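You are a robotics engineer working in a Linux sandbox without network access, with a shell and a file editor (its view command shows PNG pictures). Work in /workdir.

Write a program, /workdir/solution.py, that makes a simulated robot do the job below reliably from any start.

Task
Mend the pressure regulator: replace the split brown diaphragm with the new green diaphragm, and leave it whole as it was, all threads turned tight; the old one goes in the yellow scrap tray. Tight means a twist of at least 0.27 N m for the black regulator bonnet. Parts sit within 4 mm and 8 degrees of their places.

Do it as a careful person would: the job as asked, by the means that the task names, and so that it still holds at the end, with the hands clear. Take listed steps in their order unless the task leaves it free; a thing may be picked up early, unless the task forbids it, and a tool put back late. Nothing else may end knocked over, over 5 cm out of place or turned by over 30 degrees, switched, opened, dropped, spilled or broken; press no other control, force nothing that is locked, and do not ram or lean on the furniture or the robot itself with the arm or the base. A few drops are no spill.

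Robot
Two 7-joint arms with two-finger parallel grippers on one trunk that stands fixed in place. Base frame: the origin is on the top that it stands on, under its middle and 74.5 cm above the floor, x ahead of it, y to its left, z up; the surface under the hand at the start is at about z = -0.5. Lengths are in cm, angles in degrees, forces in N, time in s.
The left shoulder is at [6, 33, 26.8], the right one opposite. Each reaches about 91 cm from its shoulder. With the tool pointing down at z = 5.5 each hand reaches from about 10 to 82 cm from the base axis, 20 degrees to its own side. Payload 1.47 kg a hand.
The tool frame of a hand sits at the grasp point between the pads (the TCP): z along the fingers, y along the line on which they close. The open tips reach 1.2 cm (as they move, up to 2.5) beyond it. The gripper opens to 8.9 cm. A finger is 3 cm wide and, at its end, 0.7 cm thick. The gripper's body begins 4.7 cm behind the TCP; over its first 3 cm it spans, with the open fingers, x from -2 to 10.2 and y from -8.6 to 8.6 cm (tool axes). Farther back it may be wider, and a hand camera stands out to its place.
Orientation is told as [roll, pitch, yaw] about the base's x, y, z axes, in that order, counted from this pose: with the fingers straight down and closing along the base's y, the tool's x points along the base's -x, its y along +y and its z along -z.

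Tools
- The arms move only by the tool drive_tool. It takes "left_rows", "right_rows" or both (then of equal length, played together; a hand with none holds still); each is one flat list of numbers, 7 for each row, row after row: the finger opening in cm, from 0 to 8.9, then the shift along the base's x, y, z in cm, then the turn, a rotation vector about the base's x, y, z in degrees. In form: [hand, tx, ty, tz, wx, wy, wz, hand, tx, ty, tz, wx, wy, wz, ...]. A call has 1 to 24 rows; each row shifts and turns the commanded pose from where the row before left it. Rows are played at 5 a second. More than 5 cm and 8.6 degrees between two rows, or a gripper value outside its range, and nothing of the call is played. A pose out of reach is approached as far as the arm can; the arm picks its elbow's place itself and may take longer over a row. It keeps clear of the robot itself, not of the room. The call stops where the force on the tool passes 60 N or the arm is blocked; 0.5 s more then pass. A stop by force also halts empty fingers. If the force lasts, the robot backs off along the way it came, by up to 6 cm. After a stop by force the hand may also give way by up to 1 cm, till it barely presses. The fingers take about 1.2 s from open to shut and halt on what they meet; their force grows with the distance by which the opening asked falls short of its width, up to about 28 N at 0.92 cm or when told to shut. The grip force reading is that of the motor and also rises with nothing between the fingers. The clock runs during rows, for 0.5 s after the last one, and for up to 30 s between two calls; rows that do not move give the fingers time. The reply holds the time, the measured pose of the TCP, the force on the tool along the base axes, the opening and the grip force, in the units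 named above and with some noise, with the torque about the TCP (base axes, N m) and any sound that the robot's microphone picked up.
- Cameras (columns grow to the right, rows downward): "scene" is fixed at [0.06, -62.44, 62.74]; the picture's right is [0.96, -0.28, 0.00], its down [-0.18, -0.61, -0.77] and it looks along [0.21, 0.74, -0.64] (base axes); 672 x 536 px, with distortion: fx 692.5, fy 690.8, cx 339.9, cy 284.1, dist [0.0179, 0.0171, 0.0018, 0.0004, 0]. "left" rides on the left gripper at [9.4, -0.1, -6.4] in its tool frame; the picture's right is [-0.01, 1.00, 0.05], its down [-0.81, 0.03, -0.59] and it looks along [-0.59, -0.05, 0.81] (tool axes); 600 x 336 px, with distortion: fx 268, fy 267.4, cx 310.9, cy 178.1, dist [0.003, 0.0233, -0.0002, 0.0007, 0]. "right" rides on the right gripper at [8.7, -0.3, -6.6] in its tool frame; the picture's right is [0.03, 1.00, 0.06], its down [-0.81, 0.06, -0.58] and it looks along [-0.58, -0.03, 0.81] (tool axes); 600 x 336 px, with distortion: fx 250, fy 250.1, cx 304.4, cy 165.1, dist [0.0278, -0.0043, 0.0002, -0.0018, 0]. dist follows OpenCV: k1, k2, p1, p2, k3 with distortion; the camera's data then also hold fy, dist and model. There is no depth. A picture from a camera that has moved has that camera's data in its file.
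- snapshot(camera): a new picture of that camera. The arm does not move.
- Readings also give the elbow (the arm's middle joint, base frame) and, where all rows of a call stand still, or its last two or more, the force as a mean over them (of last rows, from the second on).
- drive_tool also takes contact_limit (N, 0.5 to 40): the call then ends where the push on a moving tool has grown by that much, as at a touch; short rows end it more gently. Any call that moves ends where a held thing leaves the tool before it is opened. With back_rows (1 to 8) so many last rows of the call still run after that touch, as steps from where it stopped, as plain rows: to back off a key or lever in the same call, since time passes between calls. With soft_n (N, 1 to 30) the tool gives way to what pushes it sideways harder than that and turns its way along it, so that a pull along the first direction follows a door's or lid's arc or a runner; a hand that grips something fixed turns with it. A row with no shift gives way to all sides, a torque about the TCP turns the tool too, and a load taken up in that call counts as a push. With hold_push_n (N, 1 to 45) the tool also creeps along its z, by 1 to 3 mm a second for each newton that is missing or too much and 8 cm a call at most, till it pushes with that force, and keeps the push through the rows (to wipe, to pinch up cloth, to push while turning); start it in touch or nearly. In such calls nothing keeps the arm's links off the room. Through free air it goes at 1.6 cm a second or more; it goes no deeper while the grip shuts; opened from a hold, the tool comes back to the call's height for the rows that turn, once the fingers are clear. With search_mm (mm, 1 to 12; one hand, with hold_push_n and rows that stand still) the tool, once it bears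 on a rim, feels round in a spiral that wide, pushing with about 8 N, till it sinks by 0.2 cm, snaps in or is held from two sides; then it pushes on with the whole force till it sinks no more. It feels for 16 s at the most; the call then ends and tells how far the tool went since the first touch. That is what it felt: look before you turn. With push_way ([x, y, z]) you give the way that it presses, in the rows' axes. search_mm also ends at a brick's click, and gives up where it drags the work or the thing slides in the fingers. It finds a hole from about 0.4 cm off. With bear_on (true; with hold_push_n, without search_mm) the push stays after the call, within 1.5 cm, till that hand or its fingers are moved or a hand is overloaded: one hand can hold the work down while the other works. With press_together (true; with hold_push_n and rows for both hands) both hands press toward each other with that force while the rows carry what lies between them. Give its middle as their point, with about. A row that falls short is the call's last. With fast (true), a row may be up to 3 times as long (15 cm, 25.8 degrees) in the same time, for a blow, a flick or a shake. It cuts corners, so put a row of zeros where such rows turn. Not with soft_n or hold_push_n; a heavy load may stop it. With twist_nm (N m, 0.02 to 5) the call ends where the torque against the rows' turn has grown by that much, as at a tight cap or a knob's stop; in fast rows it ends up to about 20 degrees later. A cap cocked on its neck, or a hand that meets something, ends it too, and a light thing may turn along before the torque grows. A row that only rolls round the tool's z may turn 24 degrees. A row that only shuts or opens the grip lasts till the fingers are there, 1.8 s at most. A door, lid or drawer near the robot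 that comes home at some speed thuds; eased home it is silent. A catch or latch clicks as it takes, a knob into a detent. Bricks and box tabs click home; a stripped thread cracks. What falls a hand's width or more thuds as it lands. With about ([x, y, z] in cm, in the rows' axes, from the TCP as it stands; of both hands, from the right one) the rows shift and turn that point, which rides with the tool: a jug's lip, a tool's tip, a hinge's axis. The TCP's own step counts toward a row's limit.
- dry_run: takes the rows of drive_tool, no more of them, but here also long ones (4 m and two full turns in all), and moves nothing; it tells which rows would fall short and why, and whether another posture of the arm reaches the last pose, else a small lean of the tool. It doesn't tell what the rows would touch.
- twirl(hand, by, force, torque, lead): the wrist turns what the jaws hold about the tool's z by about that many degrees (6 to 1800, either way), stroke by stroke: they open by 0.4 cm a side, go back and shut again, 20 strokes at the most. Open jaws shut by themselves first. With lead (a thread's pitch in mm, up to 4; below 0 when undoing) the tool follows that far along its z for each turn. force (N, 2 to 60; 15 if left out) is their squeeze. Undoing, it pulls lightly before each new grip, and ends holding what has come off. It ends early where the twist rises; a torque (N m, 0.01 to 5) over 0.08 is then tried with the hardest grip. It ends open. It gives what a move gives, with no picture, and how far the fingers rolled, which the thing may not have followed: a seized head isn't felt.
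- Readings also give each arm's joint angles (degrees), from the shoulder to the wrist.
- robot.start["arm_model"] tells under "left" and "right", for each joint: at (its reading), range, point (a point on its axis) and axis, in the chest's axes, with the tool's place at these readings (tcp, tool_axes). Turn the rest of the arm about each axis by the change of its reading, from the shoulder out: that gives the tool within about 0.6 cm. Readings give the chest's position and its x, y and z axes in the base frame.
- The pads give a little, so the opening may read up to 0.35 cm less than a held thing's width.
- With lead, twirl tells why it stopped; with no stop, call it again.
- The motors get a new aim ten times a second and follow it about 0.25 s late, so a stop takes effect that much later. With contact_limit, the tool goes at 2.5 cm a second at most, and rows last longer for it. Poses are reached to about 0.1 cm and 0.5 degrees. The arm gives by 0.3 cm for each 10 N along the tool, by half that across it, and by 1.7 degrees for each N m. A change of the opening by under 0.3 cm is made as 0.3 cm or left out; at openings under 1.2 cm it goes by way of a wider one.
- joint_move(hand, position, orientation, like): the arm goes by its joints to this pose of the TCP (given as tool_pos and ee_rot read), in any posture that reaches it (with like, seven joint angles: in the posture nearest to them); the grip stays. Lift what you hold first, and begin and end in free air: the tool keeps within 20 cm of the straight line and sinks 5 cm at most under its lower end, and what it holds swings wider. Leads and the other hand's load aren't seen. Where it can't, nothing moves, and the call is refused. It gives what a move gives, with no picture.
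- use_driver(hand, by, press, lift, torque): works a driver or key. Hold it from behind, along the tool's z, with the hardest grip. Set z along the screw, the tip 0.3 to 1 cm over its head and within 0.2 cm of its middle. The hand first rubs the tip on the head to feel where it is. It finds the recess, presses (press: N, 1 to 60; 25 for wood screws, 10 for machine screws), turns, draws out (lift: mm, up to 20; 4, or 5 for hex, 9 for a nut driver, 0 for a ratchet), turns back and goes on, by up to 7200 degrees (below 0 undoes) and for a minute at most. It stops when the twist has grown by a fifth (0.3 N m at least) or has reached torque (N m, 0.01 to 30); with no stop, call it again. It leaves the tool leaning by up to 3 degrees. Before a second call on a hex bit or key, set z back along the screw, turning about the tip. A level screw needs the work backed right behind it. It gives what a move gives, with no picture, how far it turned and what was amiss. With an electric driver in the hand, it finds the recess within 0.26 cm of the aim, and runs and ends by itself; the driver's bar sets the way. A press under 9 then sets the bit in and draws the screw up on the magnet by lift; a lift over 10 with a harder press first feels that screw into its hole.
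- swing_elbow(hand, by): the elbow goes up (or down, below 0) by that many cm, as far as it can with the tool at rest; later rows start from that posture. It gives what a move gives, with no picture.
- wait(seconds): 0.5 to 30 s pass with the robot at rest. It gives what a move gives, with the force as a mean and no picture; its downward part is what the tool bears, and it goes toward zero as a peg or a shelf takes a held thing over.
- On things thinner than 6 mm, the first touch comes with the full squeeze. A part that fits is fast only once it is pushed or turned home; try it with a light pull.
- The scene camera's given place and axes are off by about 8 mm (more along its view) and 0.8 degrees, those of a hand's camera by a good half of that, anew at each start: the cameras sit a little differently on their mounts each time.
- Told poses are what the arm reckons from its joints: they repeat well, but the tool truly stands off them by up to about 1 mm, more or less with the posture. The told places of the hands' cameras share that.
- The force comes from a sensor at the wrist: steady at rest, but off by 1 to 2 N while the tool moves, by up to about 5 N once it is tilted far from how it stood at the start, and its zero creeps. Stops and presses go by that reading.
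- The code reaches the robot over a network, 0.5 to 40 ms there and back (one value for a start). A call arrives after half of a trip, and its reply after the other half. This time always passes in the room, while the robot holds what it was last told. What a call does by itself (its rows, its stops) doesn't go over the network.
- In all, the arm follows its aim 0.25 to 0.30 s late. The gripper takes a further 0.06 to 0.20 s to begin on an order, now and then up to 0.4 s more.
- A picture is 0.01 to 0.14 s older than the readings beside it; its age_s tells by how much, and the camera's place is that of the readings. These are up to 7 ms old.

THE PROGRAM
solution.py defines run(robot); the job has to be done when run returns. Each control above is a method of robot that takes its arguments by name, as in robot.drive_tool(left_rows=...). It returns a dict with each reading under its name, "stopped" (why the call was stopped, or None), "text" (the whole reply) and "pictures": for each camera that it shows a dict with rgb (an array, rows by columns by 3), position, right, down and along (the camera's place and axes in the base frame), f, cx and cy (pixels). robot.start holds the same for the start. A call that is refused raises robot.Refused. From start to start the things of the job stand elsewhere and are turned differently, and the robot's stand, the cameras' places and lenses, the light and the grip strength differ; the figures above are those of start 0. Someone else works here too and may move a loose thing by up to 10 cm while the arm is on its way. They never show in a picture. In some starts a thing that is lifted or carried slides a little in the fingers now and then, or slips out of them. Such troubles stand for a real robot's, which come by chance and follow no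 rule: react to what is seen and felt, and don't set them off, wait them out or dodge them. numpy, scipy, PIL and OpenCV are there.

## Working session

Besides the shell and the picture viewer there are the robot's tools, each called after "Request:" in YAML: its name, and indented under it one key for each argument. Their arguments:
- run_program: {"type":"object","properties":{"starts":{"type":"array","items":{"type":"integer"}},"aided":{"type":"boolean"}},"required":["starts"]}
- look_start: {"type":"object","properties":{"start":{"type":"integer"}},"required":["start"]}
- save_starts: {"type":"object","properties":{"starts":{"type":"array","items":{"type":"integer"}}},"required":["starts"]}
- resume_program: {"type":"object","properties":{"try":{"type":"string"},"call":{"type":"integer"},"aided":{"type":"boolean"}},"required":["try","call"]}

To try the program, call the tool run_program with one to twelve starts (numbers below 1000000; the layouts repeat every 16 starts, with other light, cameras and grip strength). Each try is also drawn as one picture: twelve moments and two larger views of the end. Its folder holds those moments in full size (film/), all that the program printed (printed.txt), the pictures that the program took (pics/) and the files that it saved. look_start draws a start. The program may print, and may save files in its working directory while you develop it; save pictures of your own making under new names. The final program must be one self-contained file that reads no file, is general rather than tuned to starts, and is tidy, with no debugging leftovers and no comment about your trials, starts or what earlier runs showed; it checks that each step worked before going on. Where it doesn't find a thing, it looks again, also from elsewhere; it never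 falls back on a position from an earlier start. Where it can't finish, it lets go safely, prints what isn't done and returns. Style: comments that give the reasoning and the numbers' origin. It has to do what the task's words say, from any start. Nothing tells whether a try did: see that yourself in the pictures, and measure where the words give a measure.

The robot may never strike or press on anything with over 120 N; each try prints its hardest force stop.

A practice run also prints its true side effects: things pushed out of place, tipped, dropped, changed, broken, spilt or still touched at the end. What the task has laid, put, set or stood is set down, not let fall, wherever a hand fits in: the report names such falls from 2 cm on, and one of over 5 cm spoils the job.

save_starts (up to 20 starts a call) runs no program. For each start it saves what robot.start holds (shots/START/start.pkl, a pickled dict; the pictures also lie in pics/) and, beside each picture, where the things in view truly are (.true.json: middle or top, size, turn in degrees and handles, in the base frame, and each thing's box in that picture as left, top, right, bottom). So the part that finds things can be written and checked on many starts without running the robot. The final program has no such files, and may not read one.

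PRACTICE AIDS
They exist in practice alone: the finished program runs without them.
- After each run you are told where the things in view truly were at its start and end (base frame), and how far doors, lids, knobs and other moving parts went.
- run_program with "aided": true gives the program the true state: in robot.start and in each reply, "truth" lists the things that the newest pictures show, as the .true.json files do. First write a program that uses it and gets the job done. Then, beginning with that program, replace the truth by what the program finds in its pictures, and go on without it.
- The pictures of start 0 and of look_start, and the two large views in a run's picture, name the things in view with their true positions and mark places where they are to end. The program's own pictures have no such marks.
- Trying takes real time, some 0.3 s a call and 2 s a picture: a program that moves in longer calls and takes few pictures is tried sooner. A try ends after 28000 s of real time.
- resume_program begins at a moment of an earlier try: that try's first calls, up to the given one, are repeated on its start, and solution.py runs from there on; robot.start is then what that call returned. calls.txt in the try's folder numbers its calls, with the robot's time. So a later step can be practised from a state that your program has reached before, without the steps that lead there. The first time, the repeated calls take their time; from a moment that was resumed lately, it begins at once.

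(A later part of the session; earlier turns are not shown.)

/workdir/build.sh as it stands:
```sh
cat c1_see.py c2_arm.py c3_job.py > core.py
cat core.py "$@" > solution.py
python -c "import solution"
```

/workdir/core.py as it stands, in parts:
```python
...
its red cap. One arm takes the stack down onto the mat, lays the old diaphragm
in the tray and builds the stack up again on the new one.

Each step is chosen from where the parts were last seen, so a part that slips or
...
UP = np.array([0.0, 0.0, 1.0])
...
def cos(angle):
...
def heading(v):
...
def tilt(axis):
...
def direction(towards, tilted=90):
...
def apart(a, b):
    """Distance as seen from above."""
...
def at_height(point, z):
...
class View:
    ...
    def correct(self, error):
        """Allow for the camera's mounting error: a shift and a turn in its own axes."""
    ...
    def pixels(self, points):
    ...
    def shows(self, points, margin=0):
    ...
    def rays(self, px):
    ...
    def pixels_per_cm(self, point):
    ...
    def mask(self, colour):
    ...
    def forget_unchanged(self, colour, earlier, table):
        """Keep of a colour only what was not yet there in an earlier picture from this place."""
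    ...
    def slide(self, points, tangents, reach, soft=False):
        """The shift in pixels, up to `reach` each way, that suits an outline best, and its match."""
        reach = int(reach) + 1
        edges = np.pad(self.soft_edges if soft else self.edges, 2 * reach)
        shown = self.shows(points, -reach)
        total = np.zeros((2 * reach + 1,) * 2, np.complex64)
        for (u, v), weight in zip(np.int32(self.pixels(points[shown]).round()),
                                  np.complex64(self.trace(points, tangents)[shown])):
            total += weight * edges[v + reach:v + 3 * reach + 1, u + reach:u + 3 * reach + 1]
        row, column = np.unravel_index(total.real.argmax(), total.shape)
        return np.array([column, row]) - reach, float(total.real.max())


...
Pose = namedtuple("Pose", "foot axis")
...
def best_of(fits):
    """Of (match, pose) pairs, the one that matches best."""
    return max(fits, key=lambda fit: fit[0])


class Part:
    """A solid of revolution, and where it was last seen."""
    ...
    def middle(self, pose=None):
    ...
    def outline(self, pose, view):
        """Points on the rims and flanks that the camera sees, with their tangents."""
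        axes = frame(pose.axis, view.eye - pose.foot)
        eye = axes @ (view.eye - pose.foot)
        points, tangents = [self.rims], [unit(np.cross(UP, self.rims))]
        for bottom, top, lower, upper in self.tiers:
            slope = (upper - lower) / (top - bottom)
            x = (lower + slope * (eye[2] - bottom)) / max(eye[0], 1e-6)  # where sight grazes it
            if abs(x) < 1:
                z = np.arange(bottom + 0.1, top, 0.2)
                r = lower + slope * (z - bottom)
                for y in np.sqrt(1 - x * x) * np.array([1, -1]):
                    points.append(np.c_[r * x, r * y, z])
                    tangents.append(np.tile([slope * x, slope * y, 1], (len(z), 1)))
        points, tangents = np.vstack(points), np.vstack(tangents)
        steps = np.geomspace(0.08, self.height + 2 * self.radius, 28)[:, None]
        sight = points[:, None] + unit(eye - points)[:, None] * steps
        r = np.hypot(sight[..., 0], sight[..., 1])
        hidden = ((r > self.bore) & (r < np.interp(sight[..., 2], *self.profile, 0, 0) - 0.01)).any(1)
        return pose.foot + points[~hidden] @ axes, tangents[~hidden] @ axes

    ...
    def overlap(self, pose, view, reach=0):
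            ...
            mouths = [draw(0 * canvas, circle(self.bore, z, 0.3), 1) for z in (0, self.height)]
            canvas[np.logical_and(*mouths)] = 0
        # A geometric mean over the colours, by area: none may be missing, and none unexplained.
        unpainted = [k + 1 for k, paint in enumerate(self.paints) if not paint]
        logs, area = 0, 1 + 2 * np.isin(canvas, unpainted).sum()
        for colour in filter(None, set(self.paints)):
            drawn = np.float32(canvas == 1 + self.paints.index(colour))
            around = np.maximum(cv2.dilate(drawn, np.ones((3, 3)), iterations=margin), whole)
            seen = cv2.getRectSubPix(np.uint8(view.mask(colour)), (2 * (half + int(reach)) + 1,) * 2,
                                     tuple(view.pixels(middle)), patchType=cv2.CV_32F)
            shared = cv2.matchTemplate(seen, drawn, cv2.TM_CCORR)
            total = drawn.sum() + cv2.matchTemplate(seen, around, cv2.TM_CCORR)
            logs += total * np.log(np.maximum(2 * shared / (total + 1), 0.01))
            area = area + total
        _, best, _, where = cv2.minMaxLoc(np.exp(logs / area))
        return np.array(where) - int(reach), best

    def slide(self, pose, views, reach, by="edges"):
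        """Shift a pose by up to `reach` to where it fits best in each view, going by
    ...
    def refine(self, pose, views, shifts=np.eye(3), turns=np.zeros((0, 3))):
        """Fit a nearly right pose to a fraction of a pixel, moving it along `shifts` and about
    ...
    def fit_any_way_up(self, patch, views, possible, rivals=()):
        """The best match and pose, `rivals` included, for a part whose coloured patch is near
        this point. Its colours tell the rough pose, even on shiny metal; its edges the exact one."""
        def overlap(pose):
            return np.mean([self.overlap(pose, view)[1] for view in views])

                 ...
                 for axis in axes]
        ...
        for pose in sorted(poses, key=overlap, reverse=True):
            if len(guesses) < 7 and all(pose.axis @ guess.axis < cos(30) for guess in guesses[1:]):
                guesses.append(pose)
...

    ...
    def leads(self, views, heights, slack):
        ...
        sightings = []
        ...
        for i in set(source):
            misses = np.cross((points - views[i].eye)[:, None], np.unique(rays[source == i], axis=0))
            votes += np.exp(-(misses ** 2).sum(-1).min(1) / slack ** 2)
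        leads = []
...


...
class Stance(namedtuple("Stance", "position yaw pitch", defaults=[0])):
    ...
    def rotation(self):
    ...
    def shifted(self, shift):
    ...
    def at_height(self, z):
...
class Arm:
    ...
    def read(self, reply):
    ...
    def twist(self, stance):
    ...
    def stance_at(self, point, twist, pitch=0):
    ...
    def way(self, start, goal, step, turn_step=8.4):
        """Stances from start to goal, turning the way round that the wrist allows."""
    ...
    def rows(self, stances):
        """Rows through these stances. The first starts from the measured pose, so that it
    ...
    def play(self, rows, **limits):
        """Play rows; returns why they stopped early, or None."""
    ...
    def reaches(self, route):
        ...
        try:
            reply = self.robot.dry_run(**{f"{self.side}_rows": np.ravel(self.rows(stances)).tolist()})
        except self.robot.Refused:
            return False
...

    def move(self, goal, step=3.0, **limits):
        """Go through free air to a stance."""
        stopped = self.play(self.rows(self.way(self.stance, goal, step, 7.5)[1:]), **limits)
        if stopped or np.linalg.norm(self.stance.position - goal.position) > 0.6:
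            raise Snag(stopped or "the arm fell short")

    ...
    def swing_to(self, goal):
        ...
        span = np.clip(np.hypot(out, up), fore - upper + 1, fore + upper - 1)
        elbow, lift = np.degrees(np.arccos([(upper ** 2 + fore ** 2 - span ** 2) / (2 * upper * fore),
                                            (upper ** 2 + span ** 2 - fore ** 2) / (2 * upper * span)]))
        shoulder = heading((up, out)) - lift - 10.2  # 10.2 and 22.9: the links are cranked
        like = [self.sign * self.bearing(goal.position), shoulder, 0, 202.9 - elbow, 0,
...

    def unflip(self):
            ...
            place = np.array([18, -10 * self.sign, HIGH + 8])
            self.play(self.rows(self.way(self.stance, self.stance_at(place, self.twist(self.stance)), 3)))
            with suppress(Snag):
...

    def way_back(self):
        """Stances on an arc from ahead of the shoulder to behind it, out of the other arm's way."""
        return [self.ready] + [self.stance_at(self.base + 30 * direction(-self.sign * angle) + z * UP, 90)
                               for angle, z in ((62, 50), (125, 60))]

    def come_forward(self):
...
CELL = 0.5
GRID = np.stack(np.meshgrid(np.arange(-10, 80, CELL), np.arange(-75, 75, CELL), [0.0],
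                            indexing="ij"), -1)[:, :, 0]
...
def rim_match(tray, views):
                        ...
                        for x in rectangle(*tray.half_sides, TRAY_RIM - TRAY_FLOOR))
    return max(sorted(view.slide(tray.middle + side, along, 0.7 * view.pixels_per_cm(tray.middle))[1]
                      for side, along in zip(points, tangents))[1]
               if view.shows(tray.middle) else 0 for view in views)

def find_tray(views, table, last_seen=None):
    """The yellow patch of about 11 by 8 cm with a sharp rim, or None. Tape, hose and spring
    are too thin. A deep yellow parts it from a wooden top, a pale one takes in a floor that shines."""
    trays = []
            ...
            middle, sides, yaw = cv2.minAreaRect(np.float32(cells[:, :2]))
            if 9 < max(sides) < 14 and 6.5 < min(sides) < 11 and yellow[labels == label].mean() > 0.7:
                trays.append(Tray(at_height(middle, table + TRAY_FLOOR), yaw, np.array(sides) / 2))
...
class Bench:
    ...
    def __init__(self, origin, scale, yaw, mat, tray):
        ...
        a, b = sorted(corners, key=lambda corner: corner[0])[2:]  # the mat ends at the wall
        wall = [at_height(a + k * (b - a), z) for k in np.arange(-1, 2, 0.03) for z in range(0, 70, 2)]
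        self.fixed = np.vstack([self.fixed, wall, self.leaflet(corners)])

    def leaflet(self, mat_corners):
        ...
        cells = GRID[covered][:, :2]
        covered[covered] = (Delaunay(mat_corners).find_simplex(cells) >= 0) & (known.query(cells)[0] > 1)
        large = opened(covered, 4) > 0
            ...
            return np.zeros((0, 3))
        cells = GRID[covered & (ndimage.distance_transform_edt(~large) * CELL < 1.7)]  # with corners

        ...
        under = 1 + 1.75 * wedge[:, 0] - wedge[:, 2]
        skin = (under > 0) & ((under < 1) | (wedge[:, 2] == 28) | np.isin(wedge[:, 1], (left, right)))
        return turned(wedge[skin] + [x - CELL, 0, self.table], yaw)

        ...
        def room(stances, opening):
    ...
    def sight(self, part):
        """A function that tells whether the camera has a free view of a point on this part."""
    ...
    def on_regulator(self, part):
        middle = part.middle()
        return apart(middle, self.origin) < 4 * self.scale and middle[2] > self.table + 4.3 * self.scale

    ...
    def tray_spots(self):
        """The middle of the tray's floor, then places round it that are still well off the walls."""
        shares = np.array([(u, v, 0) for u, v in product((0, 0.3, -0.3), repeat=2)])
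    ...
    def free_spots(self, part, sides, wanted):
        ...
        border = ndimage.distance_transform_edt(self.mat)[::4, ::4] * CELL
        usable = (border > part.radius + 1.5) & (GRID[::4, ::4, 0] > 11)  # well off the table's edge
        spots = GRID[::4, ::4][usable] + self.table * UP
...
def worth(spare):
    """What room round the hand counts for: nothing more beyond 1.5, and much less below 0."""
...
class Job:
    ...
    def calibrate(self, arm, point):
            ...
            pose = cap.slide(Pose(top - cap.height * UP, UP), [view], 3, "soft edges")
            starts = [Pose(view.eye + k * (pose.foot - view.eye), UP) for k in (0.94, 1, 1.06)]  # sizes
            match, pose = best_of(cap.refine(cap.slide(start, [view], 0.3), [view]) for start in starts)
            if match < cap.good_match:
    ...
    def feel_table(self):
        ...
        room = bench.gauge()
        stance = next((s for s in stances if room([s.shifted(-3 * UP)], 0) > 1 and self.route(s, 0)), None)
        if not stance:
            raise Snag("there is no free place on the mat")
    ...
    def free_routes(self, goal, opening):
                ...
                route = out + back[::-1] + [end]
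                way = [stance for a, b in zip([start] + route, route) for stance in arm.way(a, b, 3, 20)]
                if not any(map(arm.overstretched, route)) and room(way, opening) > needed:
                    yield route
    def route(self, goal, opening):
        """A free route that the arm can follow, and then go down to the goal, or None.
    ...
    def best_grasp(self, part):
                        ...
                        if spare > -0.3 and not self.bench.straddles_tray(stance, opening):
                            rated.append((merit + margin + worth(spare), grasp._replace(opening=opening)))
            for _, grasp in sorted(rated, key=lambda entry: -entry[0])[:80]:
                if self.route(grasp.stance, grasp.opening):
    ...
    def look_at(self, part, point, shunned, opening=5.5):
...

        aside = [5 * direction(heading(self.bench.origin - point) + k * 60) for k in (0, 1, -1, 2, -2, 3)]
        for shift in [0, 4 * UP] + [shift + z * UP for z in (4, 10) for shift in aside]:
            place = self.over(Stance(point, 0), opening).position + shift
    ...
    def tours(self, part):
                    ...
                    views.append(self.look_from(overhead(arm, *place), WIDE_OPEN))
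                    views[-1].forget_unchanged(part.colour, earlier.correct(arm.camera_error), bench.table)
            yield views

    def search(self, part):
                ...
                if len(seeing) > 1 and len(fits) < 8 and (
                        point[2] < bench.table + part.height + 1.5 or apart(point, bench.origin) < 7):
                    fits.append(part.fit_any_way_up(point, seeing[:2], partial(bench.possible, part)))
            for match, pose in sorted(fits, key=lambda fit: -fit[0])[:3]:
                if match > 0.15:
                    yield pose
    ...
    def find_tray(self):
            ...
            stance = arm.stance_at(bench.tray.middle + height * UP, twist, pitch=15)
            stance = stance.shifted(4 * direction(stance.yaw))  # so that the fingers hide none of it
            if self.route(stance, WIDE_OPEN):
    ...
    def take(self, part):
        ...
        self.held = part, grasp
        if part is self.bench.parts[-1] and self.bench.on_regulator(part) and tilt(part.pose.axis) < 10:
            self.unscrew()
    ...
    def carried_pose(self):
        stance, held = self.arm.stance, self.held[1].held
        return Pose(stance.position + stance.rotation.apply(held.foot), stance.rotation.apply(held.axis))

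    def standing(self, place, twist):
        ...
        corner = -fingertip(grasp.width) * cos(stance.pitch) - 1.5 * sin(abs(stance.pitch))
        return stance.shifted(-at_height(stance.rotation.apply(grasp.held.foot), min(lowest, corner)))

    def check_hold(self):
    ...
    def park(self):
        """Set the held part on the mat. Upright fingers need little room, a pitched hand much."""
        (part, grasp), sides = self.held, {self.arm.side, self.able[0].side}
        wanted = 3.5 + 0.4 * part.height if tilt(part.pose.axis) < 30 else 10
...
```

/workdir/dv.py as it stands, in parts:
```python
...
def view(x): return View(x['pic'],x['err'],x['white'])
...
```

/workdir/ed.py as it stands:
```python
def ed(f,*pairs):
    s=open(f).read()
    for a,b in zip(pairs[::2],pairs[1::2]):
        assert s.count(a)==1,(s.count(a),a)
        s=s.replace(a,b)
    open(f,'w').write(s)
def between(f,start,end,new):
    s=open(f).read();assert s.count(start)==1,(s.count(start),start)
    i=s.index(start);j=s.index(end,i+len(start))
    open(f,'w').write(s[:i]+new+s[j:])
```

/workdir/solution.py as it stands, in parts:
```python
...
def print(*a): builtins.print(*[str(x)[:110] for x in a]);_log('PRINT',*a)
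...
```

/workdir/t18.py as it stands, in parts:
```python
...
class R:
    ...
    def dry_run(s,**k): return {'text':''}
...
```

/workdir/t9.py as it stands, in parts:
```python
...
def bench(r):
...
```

```bash
cd /workdir && cat > tidy1.py <<'E'
from ed import ed
ed('c1_see.py',
'''        """The shift in pixels, up to `reach` each way, that suits an outline best, and its match."""''',
'''        """The pixel shift, up to `reach` each way, that suits an outline best, and its match."""''',
'''        hidden = ((r > self.bore) & (r < np.interp(sight[..., 2], *self.profile, 0, 0) - 0.01)).any(1)''',
'''        hidden = ((r > self.bore)
                  & (r < np.interp(sight[..., 2], *self.profile, 0, 0) - 0.01)).any(1)''',
'''            seen = cv2.getRectSubPix(np.uint8(view.mask(colour)), (2 * (half + int(reach)) + 1,) * 2,
                                     tuple(view.pixels(middle)), patchType=cv2.CV_32F)''',
'''            seen = cv2.getRectSubPix(
                np.uint8(view.mask(colour)), (2 * (half + int(reach)) + 1,) * 2,
                tuple(view.pixels(middle)), patchType=cv2.CV_32F)''',
'''            if len(guesses) < 7 and all(pose.axis @ guess.axis < cos(30) for guess in guesses[1:]):''',
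'''            if len(guesses) < 7 and all(pose.axis @ guess.axis < cos(30) for guess in guesses[1:]):''',
'''        this point. Its colours tell the rough pose, even on shiny metal; its edges the exact one."""''',
'''        this point. Colours tell the rough pose, even on shiny metal, and edges the exact one."""''',
'''            misses = np.cross((points - views[i].eye)[:, None], np.unique(rays[source == i], axis=0))''',
'''            misses = np.cross((points - views[i].eye)[:, None],
                              np.unique(rays[source == i], axis=0))''',
)
ed('c2_arm.py',
'''            reply = self.robot.dry_run(**{f"{self.side}_rows": np.ravel(self.rows(stances)).tolist()})''',
'''            reply = self.robot.dry_run(
                **{f"{self.side}_rows": np.ravel(self.rows(stances)).tolist()})''',
'''        elbow, lift = np.degrees(np.arccos([(upper ** 2 + fore ** 2 - span ** 2) / (2 * upper * fore),
                                            (upper ** 2 + span ** 2 - fore ** 2) / (2 * upper * span)]))''',
'''        elbow, lift = np.degrees(np.arccos([
            (upper ** 2 + fore ** 2 - span ** 2) / (2 * upper * fore),
            (upper ** 2 + span ** 2 - fore ** 2) / (2 * upper * span)]))''',
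'''            self.play(self.rows(self.way(self.stance, self.stance_at(place, self.twist(self.stance)), 3)))''',
'''            self.play(self.rows(
                self.way(self.stance, self.stance_at(place, self.twist(self.stance)), 3)))''',
'''        return [self.ready] + [self.stance_at(self.base + 30 * direction(-self.sign * angle) + z * UP, 90)
                               for angle, z in ((62, 50), (125, 60))]''',
'''        return [self.ready] + [
            self.stance_at(self.base + 30 * direction(-self.sign * angle) + z * UP, 90)
            for angle, z in ((62, 50), (125, 60))]''',
)
ed('c3_job.py',
'''    return max(sorted(view.slide(tray.middle + side, along, 0.7 * view.pixels_per_cm(tray.middle))[1]
                      for side, along in zip(points, tangents))[1]
               if view.shows(tray.middle) else 0 for view in views)''',
'''    return max(
        sorted(view.slide(tray.middle + side, along, 0.7 * view.pixels_per_cm(tray.middle))[1]
               for side, along in zip(points, tangents))[1]
        if view.shows(tray.middle) else 0 for view in views)''',
'''    """The yellow patch of about 11 by 8 cm with a sharp rim, or None. Tape, hose and spring
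    are too thin. A deep yellow parts it from a wooden top, a pale one takes in a floor that shines."""''',
'''    """The yellow patch of about 11 by 8 cm with a sharp rim, or None. Tape, hose and spring are
    too thin. A deep yellow parts it from a wooden top, a pale one takes in a floor that shines."""''',
'''            if 9 < max(sides) < 14 and 6.5 < min(sides) < 11 and yellow[labels == label].mean() > 0.7:''',
'''            if (9 < max(sides) < 14 and 6.5 < min(sides) < 11
                    and yellow[labels == label].mean() > 0.7):''',
'''        wall = [at_height(a + k * (b - a), z) for k in np.arange(-1, 2, 0.03) for z in range(0, 70, 2)]''',
'''        wall = [at_height(a + k * (b - a), z)
                for k in np.arange(-1, 2, 0.03) for z in range(0, 70, 2)]''',
'''        covered[covered] = (Delaunay(mat_corners).find_simplex(cells) >= 0) & (known.query(cells)[0] > 1)''',
'''        covered[covered] = ((Delaunay(mat_corners).find_simplex(cells) >= 0)
                            & (known.query(cells)[0] > 1))''',
'''        cells = GRID[covered & (ndimage.distance_transform_edt(~large) * CELL < 1.7)]  # with corners''',
'''        # The disc leaves out 1.7 cm of each corner, which is put back.
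        cells = GRID[covered & (ndimage.distance_transform_edt(~large) * CELL < 1.7)]''',
'''        """The middle of the tray's floor, then places round it that are still well off the walls."""''',
'''        """The middle of the tray's floor, then places round it that are well off the walls."""''',
'''        return apart(middle, self.origin) < 4 * self.scale and middle[2] > self.table + 4.3 * self.scale''',
'''        return (apart(middle, self.origin) < 4 * self.scale
                and middle[2] > self.table + 4.3 * self.scale)''',
'''  # well off the table's edge''','''  # off the table's edge''',
'''            starts = [Pose(view.eye + k * (pose.foot - view.eye), UP) for k in (0.94, 1, 1.06)]  # sizes
            match, pose = best_of(cap.refine(cap.slide(start, [view], 0.3), [view]) for start in starts)''',
'''            # Its size is only known to some percent, and so is its distance.
            starts = [Pose(view.eye + k * (pose.foot - view.eye), UP) for k in (0.94, 1, 1.06)]
            match, pose = best_of(cap.refine(cap.slide(start, [view], 0.3), [view])
                                  for start in starts)''',
'''        stance = next((s for s in stances if room([s.shifted(-3 * UP)], 0) > 1 and self.route(s, 0)), None)''',
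'''        stance = next((s for s in stances
                       if room([s.shifted(-3 * UP)], 0) > 1 and self.route(s, 0)), None)''',
'''                way = [stance for a, b in zip([start] + route, route) for stance in arm.way(a, b, 3, 20)]''',
'''                way = [stance for a, b in zip([start] + route, route)
                       for stance in arm.way(a, b, 3, 20)]''',
'''                            rated.append((merit + margin + worth(spare), grasp._replace(opening=opening)))''',
'''                            rated.append((merit + margin + worth(spare),
                                          grasp._replace(opening=opening)))''',
'''        aside = [5 * direction(heading(self.bench.origin - point) + k * 60) for k in (0, 1, -1, 2, -2, 3)]''',
'''        aside = [5 * direction(heading(self.bench.origin - point) + k * 60)
                 for k in (0, 1, -1, 2, -2, 3)]''',
'''                    views[-1].forget_unchanged(part.colour, earlier.correct(arm.camera_error), bench.table)''',
'''                    views[-1].forget_unchanged(
                        part.colour, earlier.correct(arm.camera_error), bench.table)''',
'''                        point[2] < bench.table + part.height + 1.5 or apart(point, bench.origin) < 7):
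                    fits.append(part.fit_any_way_up(point, seeing[:2], partial(bench.possible, part)))''',
'''                        point[2] < bench.table + part.height + 1.5
                        or apart(point, bench.origin) < 7):
                    fits.append(
                        part.fit_any_way_up(point, seeing[:2], partial(bench.possible, part)))''',
'''  # so that the fingers hide none of it''','''  # so that the fingers don't hide it''',
'''        if part is self.bench.parts[-1] and self.bench.on_regulator(part) and tilt(part.pose.axis) < 10:''',
'''        if (part is self.bench.parts[-1] and self.bench.on_regulator(part)
                and tilt(part.pose.axis) < 10):''',
'''        return Pose(stance.position + stance.rotation.apply(held.foot), stance.rotation.apply(held.axis))''',
'''        return Pose(stance.position + stance.rotation.apply(held.foot),
                    stance.rotation.apply(held.axis))''',
'''        return stance.shifted(-at_height(stance.rotation.apply(grasp.held.foot), min(lowest, corner)))''',
'''        return stance.shifted(
            -at_height(stance.rotation.apply(grasp.held.foot), min(lowest, corner)))''',
)
E
python tidy1.py && sh build.sh && python - <<'E'
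import ast
def norm(p):
    t=ast.parse(open(p).read())
    for n in ast.walk(t):
        if isinstance(n,(ast.FunctionDef,ast.ClassDef,ast.Module)) and ast.get_docstring(n): n.body[0].value.value=''
    return ast.dump(t)
print('same tree', norm('core.py')==norm('bak/core_042.py'))
E
python - <<'E'
from ed import ed
ed('c3_job.py','''        (part, grasp), sides = self.held, {self.arm.side, self.able[0].side}''','''        part, sides = self.held[0], {self.arm.side, self.able[0].side}''')
ed('c1_see.py','''in the tray and builds the stack up again on the new one.
''','''in the tray and builds the stack up again on the new one. The other arm stands
back, and only fetches what rolls out of the first one's reach.
''')
E
sh build.sh; awk 'length($0) > 100 {print FILENAME": "FNR": "length($0)}' solution.py; cmp solution.py core.py && cp core.py bak/core_043.py; wc -l solution.py; tail -20 solution.py
```

```text
same tree True
solution.py: 917: 102
1764 solution.py
            self.let_go_here()
        arm = self.arm
        straight_up = Stance(at_height(arm.stance.position, HIGH), arm.stance.yaw)
        self.go_over(arm.ready if self.route(arm.ready, WIDE_OPEN) else straight_up, WIDE_OPEN)


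def run(robot):
    job = Job(robot)
    try:
        job.set_up()
        job.mend()
        print("The regulator is mended and the old diaphragm is in the tray.")
    except (Snag, robot.Refused) as trouble:
        left = [part.name for part in job.undone()] if job.bench else list(FORMS)
        print(f"Stopped: {trouble}. Not in place or not tight: {', '.join(left)}.")
    try:
        if job.bench:
            job.withdraw()
    except (Snag, robot.Refused) as trouble:
        print(f"The hand could not be drawn back: {trouble}.")
```

```bash
cd /workdir && sed -n 917p solution.py && python - <<'E'
from ed import ed
ed('c3_job.py','''        skin = (under > 0) & ((under < 1) | (wedge[:, 2] == 28) | np.isin(wedge[:, 1], (left, right)))''','''        skin = (under > 0) & (
            (under < 1) | (wedge[:, 2] == 28) | np.isin(wedge[:, 1], (left, right)))''')
E
sh build.sh; awk 'length($0) > 100' solution.py; cmp solution.py core.py && cp core.py bak/core_043.py; md5sum solution.py
```

```text
        skin = (under > 0) & ((under < 1) | (wedge[:, 2] == 28) | np.isin(wedge[:, 1], (left, right)))
b899c4dca1a77778a74c64bd99093485  solution.py
```

Request:
run_program:
  starts: [5001,5002,5003,5004,5005,5006,5007,5008,5009,5010,5011,5012]
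  aided: false

```text
start 5001: the program ran to its end; ended at 835 s after 728 calls; force stops 0; side effects: none; picture: runs/043_start5001/film.png
truly, at the start (base frame, cm): new green diaphragm middle [19.0, -10.1, 0.3], turned -16.0 degrees; black regulator bonnet middle [26.6, 15.5, 8.0], turned -88.0 degrees; red adjusting cap middle [26.6, 15.5, 11.6], turned -88.0 degrees; yellow scrap tray top [27.6, -4.8, 0.0], turned -78.0 degrees; regulator leaflet middle [49.7, 18.8, 13.8], turned -86.0 degrees; yellow scrap tray middle [27.6, -4.8, 0.7], turned -78.0 degrees
truly, at the end (base frame, cm): new green diaphragm middle [26.6, 15.5, 5.7], turned -9.0 degrees; black regulator bonnet middle [26.6, 15.5, 8.0], turned 93.0 degrees; red adjusting cap middle [26.6, 15.5, 11.6], turned 93.0 degrees; split brown diaphragm middle [27.9, -4.8, 0.7], turned -103.0 degrees; yellow scrap tray top [27.6, -4.8, 0.0], turned -78.0 degrees
The regulator is mended and the old diaphragm is in the tray.

start 5002: the program ran to its end; ended at 889 s after 766 calls; force stops 0; side effects: none; picture: runs/043_start5002/film.png
truly, at the start (base frame, cm): new green diaphragm middle [22.0, -10.4, 0.7], turned -105.0 degrees; black regulator bonnet middle [30.7, 14.1, 8.3], turned -97.0 degrees; red adjusting cap middle [30.7, 14.1, 11.9], turned -97.0 degrees; yellow scrap tray top [34.2, -7.4, 0.4], turned -84.0 degrees; red hose plug middle [35.6, 49.6, 0.7], turned -97.0 degrees; regulator leaflet middle [53.7, 11.0, 13.2], turned -99.0 degrees; yellow scrap tray middle [34.2, -7.4, 1.0], turned -84.0 degrees; red air hose middle [25.5, 54.9, 0.4]; red hose plug middle [33.9, 62.9, 0.7], turned -66.0 degrees; yellow hose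 plug middle [37.6, 68.2, 0.7], turned -97.0 degrees
truly, at the end (base frame, cm): new green diaphragm middle [30.7, 14.1, 6.0], turned -98.0 degrees; black regulator bonnet middle [30.7, 14.1, 8.3], turned -148.0 degrees; red adjusting cap middle [30.7, 14.1, 11.9], turned -148.0 degrees; split brown diaphragm middle [34.4, -7.5, 1.1], turned -117.0 degrees; yellow scrap tray top [34.2, -7.3, 0.4], turned -84.0 degrees
The regulator is mended and the old diaphragm is in the tray.

start 5003: the program ran to its end; ended at 817 s after 699 calls; force stops 0; side effects: none; picture: runs/043_start5003/film.png
truly, at the start (base frame, cm): new green diaphragm middle [39.1, -25.8, 0.4], turned 118.0 degrees; black regulator bonnet middle [29.6, -29.7, 8.3], turned -94.0 degrees; red adjusting cap middle [29.6, -29.7, 12.1], turned -94.0 degrees; yellow scrap tray top [26.4, -47.8, -0.1], turned -172.0 degrees; regulator leaflet middle [53.7, -25.4, 12.9], turned -92.0 degrees; red hose plug middle [28.6, 8.4, 0.3], turned -97.0 degrees; yellow scrap tray middle [26.4, -47.8, 0.6], turned -172.0 degrees; yellow hose plug middle [34.0, 24.6, 0.3], turned -94.0 degrees
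truly, at the end (base frame, cm): black regulator bonnet middle [29.6, -29.7, 8.3], turned 58.0 degrees; red adjusting cap middle [29.6, -29.7, 12.1], turned 58.0 degrees; split brown diaphragm middle [26.5, -47.8, 0.7], turned -134.0 degrees; yellow scrap tray top [26.5, -47.9, -0.1], turned -172.0 degrees; regulator leaflet middle [53.7, -25.4, 12.9], turned -92.0 degrees; yellow scrap tray middle [26.5, -47.9, 0.6], turned -172.0 degrees
Trying again: stopped in row 6 (right hand): the held thing left the tool; the commanded pose is now the measured one
The regulator is mended and the old diaphragm is in the tray.

start 5004: the program ran to its end; ended at 844 s after 719 calls; force stops 0; side effects: none; picture: runs/043_start5004/film.png
truly, at the start (base frame, cm): new green diaphragm middle [43.8, -24.9, 0.2], turned 60.0 degrees; black regulator bonnet middle [35.8, -23.6, 8.2], turned -89.0 degrees; red adjusting cap middle [35.8, -23.6, 12.0], turned -89.0 degrees; yellow scrap tray top [37.8, -42.5, -0.3], turned -76.0 degrees; yellow scrap tray middle [37.8, -42.5, 0.4], turned -76.0 degrees; regulator leaflet middle [59.7, -25.4, 12.7], turned -88.0 degrees; red hose plug middle [32.8, 18.7, 0.1], turned -93.0 degrees; red hose plug middle [32.9, 24.0, 0.1], turned -96.0 degrees; red air hose middle [23.2, 22.0, -0.2]
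truly, at the end (base frame, cm): black regulator bonnet middle [35.8, -23.6, 8.2], turned -144.0 degrees; red adjusting cap middle [35.8, -23.6, 12.0], turned -144.0 degrees; split brown diaphragm middle [38.0, -42.6, 0.6], turned -122.0 degrees; yellow scrap tray top [37.9, -42.5, -0.3], turned -76.0 degrees; yellow scrap tray middle [37.9, -42.5, 0.4], turned -76.0 degrees; regulator leaflet middle [59.7, -25.4, 12.7], turned -88.0 degrees
The regulator is mended and the old diaphragm is in the tray.

start 5005: the program ran to its end; ended at 1024 s after 1081 calls; force stops 0; side effects: none; picture: runs/043_start5005/film.png
truly, at the start (base frame, cm): new green diaphragm middle [5.9, -16.7, 0.7], turned -144.0 degrees; black regulator bonnet middle [22.2, 15.5, 9.1], turned -85.0 degrees; red adjusting cap middle [22.2, 15.5, 13.1], turned -85.0 degrees; yellow scrap tray top [28.2, 3.1, 0.2], turned 179.0 degrees; regulator leaflet middle [39.3, 30.0, 12.7], turned -88.0 degrees; yellow scrap tray middle [28.2, 3.1, 0.8], turned 179.0 degrees
truly, at the end (base frame, cm): new green diaphragm middle [22.2, 15.5, 6.5], turned -103.0 degrees; black regulator bonnet middle [22.2, 15.5, 9.1], turned 36.0 degrees; red adjusting cap middle [22.2, 15.5, 13.1], turned 36.0 degrees; split brown diaphragm middle [28.2, 3.0, 1.0], turned -102.0 degrees; yellow scrap tray top [28.2, 3.1, 0.2], turned 179.0 degrees
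The regulator is mended and the old diaphragm is in the tray.

start 5006: the program ran to its end; ended at 867 s after 775 calls; force stops 0; side effects: none; picture: runs/043_start5006/film.png
truly, at the start (base frame, cm): new green diaphragm middle [43.2, -12.3, 0.6], turned 53.0 degrees; black regulator bonnet middle [22.2, 9.9, 8.5], turned -93.0 degrees; red adjusting cap middle [22.2, 9.9, 12.2], turned -93.0 degrees; yellow scrap tray top [21.9, -7.6, 0.2], turned 78.0 degrees; regulator leaflet middle [48.0, 15.3, 13.9], turned -92.0 degrees; yellow scrap tray middle [21.9, -7.6, 0.9], turned 78.0 degrees
truly, at the end (base frame, cm): black regulator bonnet middle [22.2, 9.9, 8.5], turned -69.0 degrees; red adjusting cap middle [22.2, 9.9, 12.2], turned -69.0 degrees; split brown diaphragm middle [22.0, -7.5, 1.0], turned -105.0 degrees; yellow scrap tray top [21.9, -7.6, 0.2], turned 78.0 degrees
The regulator is mended and the old diaphragm is in the tray.

start 5007: the program ran to its end; ended at 873 s after 747 calls; force stops 0; side effects: none; picture: runs/043_start5007/film.png
truly, at the start (base frame, cm): new green diaphragm middle [30.1, 20.5, 0.0], turned -178.0 degrees; black regulator bonnet middle [31.3, 0.2, 8.2], turned -89.0 degrees; red adjusting cap middle [31.3, 0.2, 12.1], turned -89.0 degrees; yellow scrap tray top [30.8, -23.4, -0.4], turned -47.0 degrees; regulator leaflet middle [55.3, -0.6, 12.5], turned -88.0 degrees; yellow scrap tray middle [30.8, -23.4, 0.3], turned -47.0 degrees
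truly, at the end (base frame, cm): new green diaphragm middle [31.3, 0.2, 5.7], turned 169.0 degrees; black regulator bonnet middle [31.3, 0.2, 8.2], turned 31.0 degrees; red adjusting cap middle [31.3, 0.2, 12.1], turned 31.0 degrees; split brown diaphragm middle [31.0, -23.5, 0.4], turned -120.0 degrees; yellow scrap tray top [30.9, -23.4, -0.4], turned -47.0 degrees; yellow scrap tray middle [30.9, -23.4, 0.3], turned -47.0 degrees
The regulator is mended and the old diaphragm is in the tray.

start 5008: the program ran to its end; ended at 842 s after 748 calls; force stops 0; side effects: none; picture: runs/043_start5008/film.png
truly, at the start (base frame, cm): new green diaphragm middle [14.7, 1.9, 0.3], turned -161.0 degrees; black regulator bonnet middle [29.2, 6.2, 7.9], turned -89.0 degrees; red adjusting cap middle [29.2, 6.2, 11.5], turned -89.0 degrees; yellow scrap tray top [27.6, -7.2, -0.1], turned -18.0 degrees; regulator leaflet middle [52.1, 1.2, 12.8], turned -86.0 degrees; red hose plug middle [31.1, 47.6, 0.2], turned -54.0 degrees; red air hose middle [20.6, 44.8, -0.1]; yellow scrap tray middle [27.6, -7.2, 0.7], turned -18.0 degrees
truly, at the end (base frame, cm): new green diaphragm middle [29.3, 6.2, 5.6], turned -118.0 degrees; black regulator bonnet middle [29.2, 6.2, 7.9], turned 147.0 degrees; red adjusting cap middle [29.2, 6.2, 11.5], turned 147.0 degrees; split brown diaphragm middle [27.7, -7.2, 0.7], turned -97.0 degrees; yellow scrap tray top [27.6, -7.2, -0.1], turned -18.0 degrees
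The regulator is mended and the old diaphragm is in the tray.

start 5009: the program ran to its end; ended at 976 s after 886 calls; force stops 0; side effects: none; picture: runs/043_start5009/film.png
truly, at the start (base frame, cm): new green diaphragm middle [26.2, -14.2, -0.1], turned 40.0 degrees; black regulator bonnet middle [20.8, 14.4, 7.9], turned -86.0 degrees; red adjusting cap middle [20.8, 14.4, 11.6], turned -86.0 degrees; yellow scrap tray top [17.3, -2.1, -0.5], turned -81.0 degrees; regulator leaflet middle [44.1, 16.4, 12.8], turned -86.0 degrees; yellow scrap tray middle [17.3, -2.1, 0.2], turned -81.0 degrees
truly, at the end (base frame, cm): new green diaphragm middle [20.7, 14.4, 5.4], turned 68.0 degrees; black regulator bonnet middle [20.8, 14.4, 7.9], turned 116.0 degrees; red adjusting cap middle [20.8, 14.4, 11.6], turned 116.0 degrees; split brown diaphragm middle [17.4, -2.2, 0.3], turned -59.0 degrees; yellow scrap tray top [17.3, -2.1, -0.5], turned -81.0 degrees
Trying again: stopped in row 7 (right hand): the held thing left the tool; the commanded pose is now the measured one
The regulator is mended and the old diaphragm is in the tray.

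start 5010: the program ran to its end; ended at 1082 s after 952 calls; force stops 0; side effects: none; picture: runs/043_start5010/film.png
truly, at the start (base frame, cm): new green diaphragm middle [49.8, -16.7, 0.4], turned 175.0 degrees; black regulator bonnet middle [26.3, 11.0, 8.8], turned -83.0 degrees; red adjusting cap middle [26.3, 11.0, 12.8], turned -83.0 degrees; yellow scrap tray top [12.3, 2.9, 0.0], turned 82.0 degrees; regulator leaflet middle [50.9, 9.4, 13.0], turned -83.0 degrees
truly, at the end (base frame, cm): black regulator bonnet middle [26.3, 11.0, 8.8], turned -154.0 degrees; red adjusting cap middle [26.3, 11.0, 12.8], turned -154.0 degrees; split brown diaphragm middle [13.8, 4.6, 0.8], turned -101.0 degrees; yellow scrap tray top [12.3, 2.9, 0.0], turned 82.0 degrees
The regulator is mended and the old diaphragm is in the tray.

start 5011: the program ran to its end; ended at 827 s after 720 calls; force stops 0; side effects: none; picture: runs/043_start5011/film.png
truly, at the start (base frame, cm): new green diaphragm middle [13.7, -2.1, -0.1], turned -147.0 degrees; black regulator bonnet middle [33.3, -11.3, 7.7], turned -91.0 degrees; red adjusting cap middle [33.3, -11.3, 11.3], turned -91.0 degrees; regulator leaflet middle [54.3, -19.9, 12.0], turned -95.0 degrees; red hose plug middle [38.5, 26.6, -0.1], turned -84.0 degrees; red air hose middle [28.2, 29.2, -0.4]; red hose plug middle [37.0, 35.3, -0.1], turned -74.0 degrees
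truly, at the end (base frame, cm): new green diaphragm middle [33.3, -11.4, 5.3], turned 146.0 degrees; black regulator bonnet middle [33.3, -11.3, 7.7], turned -79.0 degrees; red adjusting cap middle [33.3, -11.3, 11.3], turned -79.0 degrees; yellow scrap tray top [15.2, -16.7, -0.4], turned 147.0 degrees; regulator leaflet middle [54.3, -19.9, 12.0], turned -95.0 degrees
The regulator is mended and the old diaphragm is in the tray.

start 5012: the program ran to its end; ended at 801 s after 715 calls; force stops 0; side effects: none; picture: runs/043_start5012/film.png
truly, at the start (base frame, cm): new green diaphragm middle [22.0, -26.3, 0.6], turned 161.0 degrees; black regulator bonnet middle [37.5, -22.9, 8.3], turned -89.0 degrees; red adjusting cap middle [37.5, -22.9, 11.9], turned -89.0 degrees; yellow scrap tray top [44.3, -41.8, 0.3], turned -75.0 degrees; yellow scrap tray middle [44.3, -41.8, 0.9], turned -75.0 degrees; regulator leaflet middle [63.2, -31.4, 12.5], turned -88.0 degrees
truly, at the end (base frame, cm): black regulator bonnet middle [37.5, -22.9, 8.3], turned -105.0 degrees; red adjusting cap middle [37.5, -22.9, 11.9], turned -105.0 degrees; split brown diaphragm middle [44.3, -41.8, 1.0], turned -120.0 degrees; yellow scrap tray top [44.3, -41.8, 0.3], turned -75.0 degrees; yellow scrap tray middle [44.3, -41.8, 0.9], turned -75.0 degrees; regulator leaflet middle [63.2, -31.4, 12.5], turned -88.0 degrees
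The regulator is mended and the old diaphragm is in the tray.
```

View /workdir/runs/043_start5011/film.png

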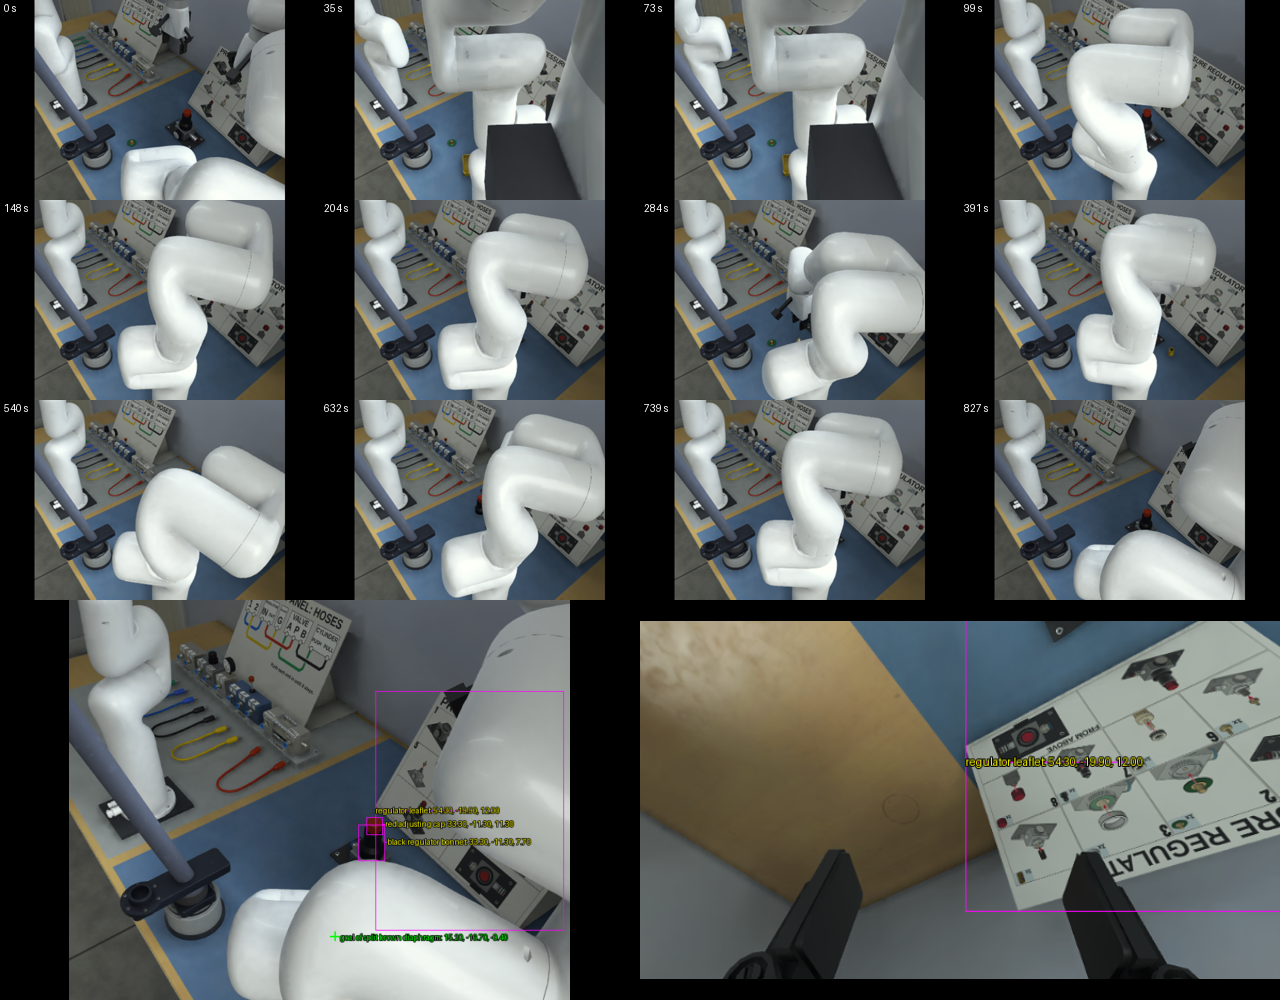

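```bash
cd /workdir; ls runs/043_start5011 runs/043_start5011/film; ls runs/043_start5011/pics | tail -12; tail -30 runs/043_start5011/calls.txt | cut -c1-220; grep -n -i "left the tool" runs/043_start5003/calls.txt runs/043_start5009/calls.txt | cut -c1-250
```

```text
runs/043_start5011:
calls.txt
film
film.png
pics
printed.txt
solution.py

runs/043_start5011/film:
00_0s.png
01_35s.png
02_73s.png
03_99s.png
04_148s.png
05_204s.png
06_284s.png
07_391s.png
08_540s.png
09_632s.png
10_739s.png
11_827s.png
642_right.json
642_right.png
746_right.json
746_right.png
749_right.json
749_right.png
756_right.json
756_right.png
760_right.json
760_right.png
767_right.json
767_right.png
691 801.9 s swing_elbow
692 803.0 s drive_tool
693 803.0 s snapshot
694 803.1 s dry_run
695 805.2 s drive_tool
696 805.3 s snapshot
697 806.2 s drive_tool
698 806.3 s dry_run
699 806.3 s dry_run
700 806.3 s dry_run
701 809.9 s drive_tool
702 811.9 s drive_tool
703 811.9 s snapshot
704 811.9 s dry_run
705 815.3 s drive_tool
706 816.5 s swing_elbow
707 816.5 s snapshot
708 816.7 s dry_run
709 816.7 s dry_run
710 818.2 s drive_tool
711 819.5 s drive_tool
712 820.6 s drive_tool
713 820.7 s snapshot
714 821.5 s drive_tool
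715 822.2 s drive_tool
716 822.3 s dry_run
717 822.3 s dry_run
718 823.5 s drive_tool
719 824.6 s drive_tool
720 827.3 s drive_tool
```

```bash
cd /workdir && cat > endv.py <<'E'
import sys,glob,cv2,numpy as np
tiles=[]
for d in sorted(glob.glob('runs/'+sys.argv[1])):
    ps=sorted(glob.glob(d+'/pics/*.png'),key=lambda p:int(p.split('/')[-1].split('_')[0]))
    for k in map(int,sys.argv[2:] or (-4,-2)):
        im=cv2.imread(ps[k]); im=np.uint8(255*(im/255.)**0.7)
        im=cv2.resize(im[10:300,120:480],(300,242)); cv2.putText(im,d.split('start')[1],(4,16),0,0.55,(255,255,255),2); tiles.append(im)
while len(tiles)%6: tiles.append(0*tiles[0])
cv2.imwrite('pics/ends.png',np.vstack([np.hstack(tiles[i:i+6]) for i in range(0,len(tiles),6)]))
E
python endv.py '043_*'
```

```text
(no output)
```

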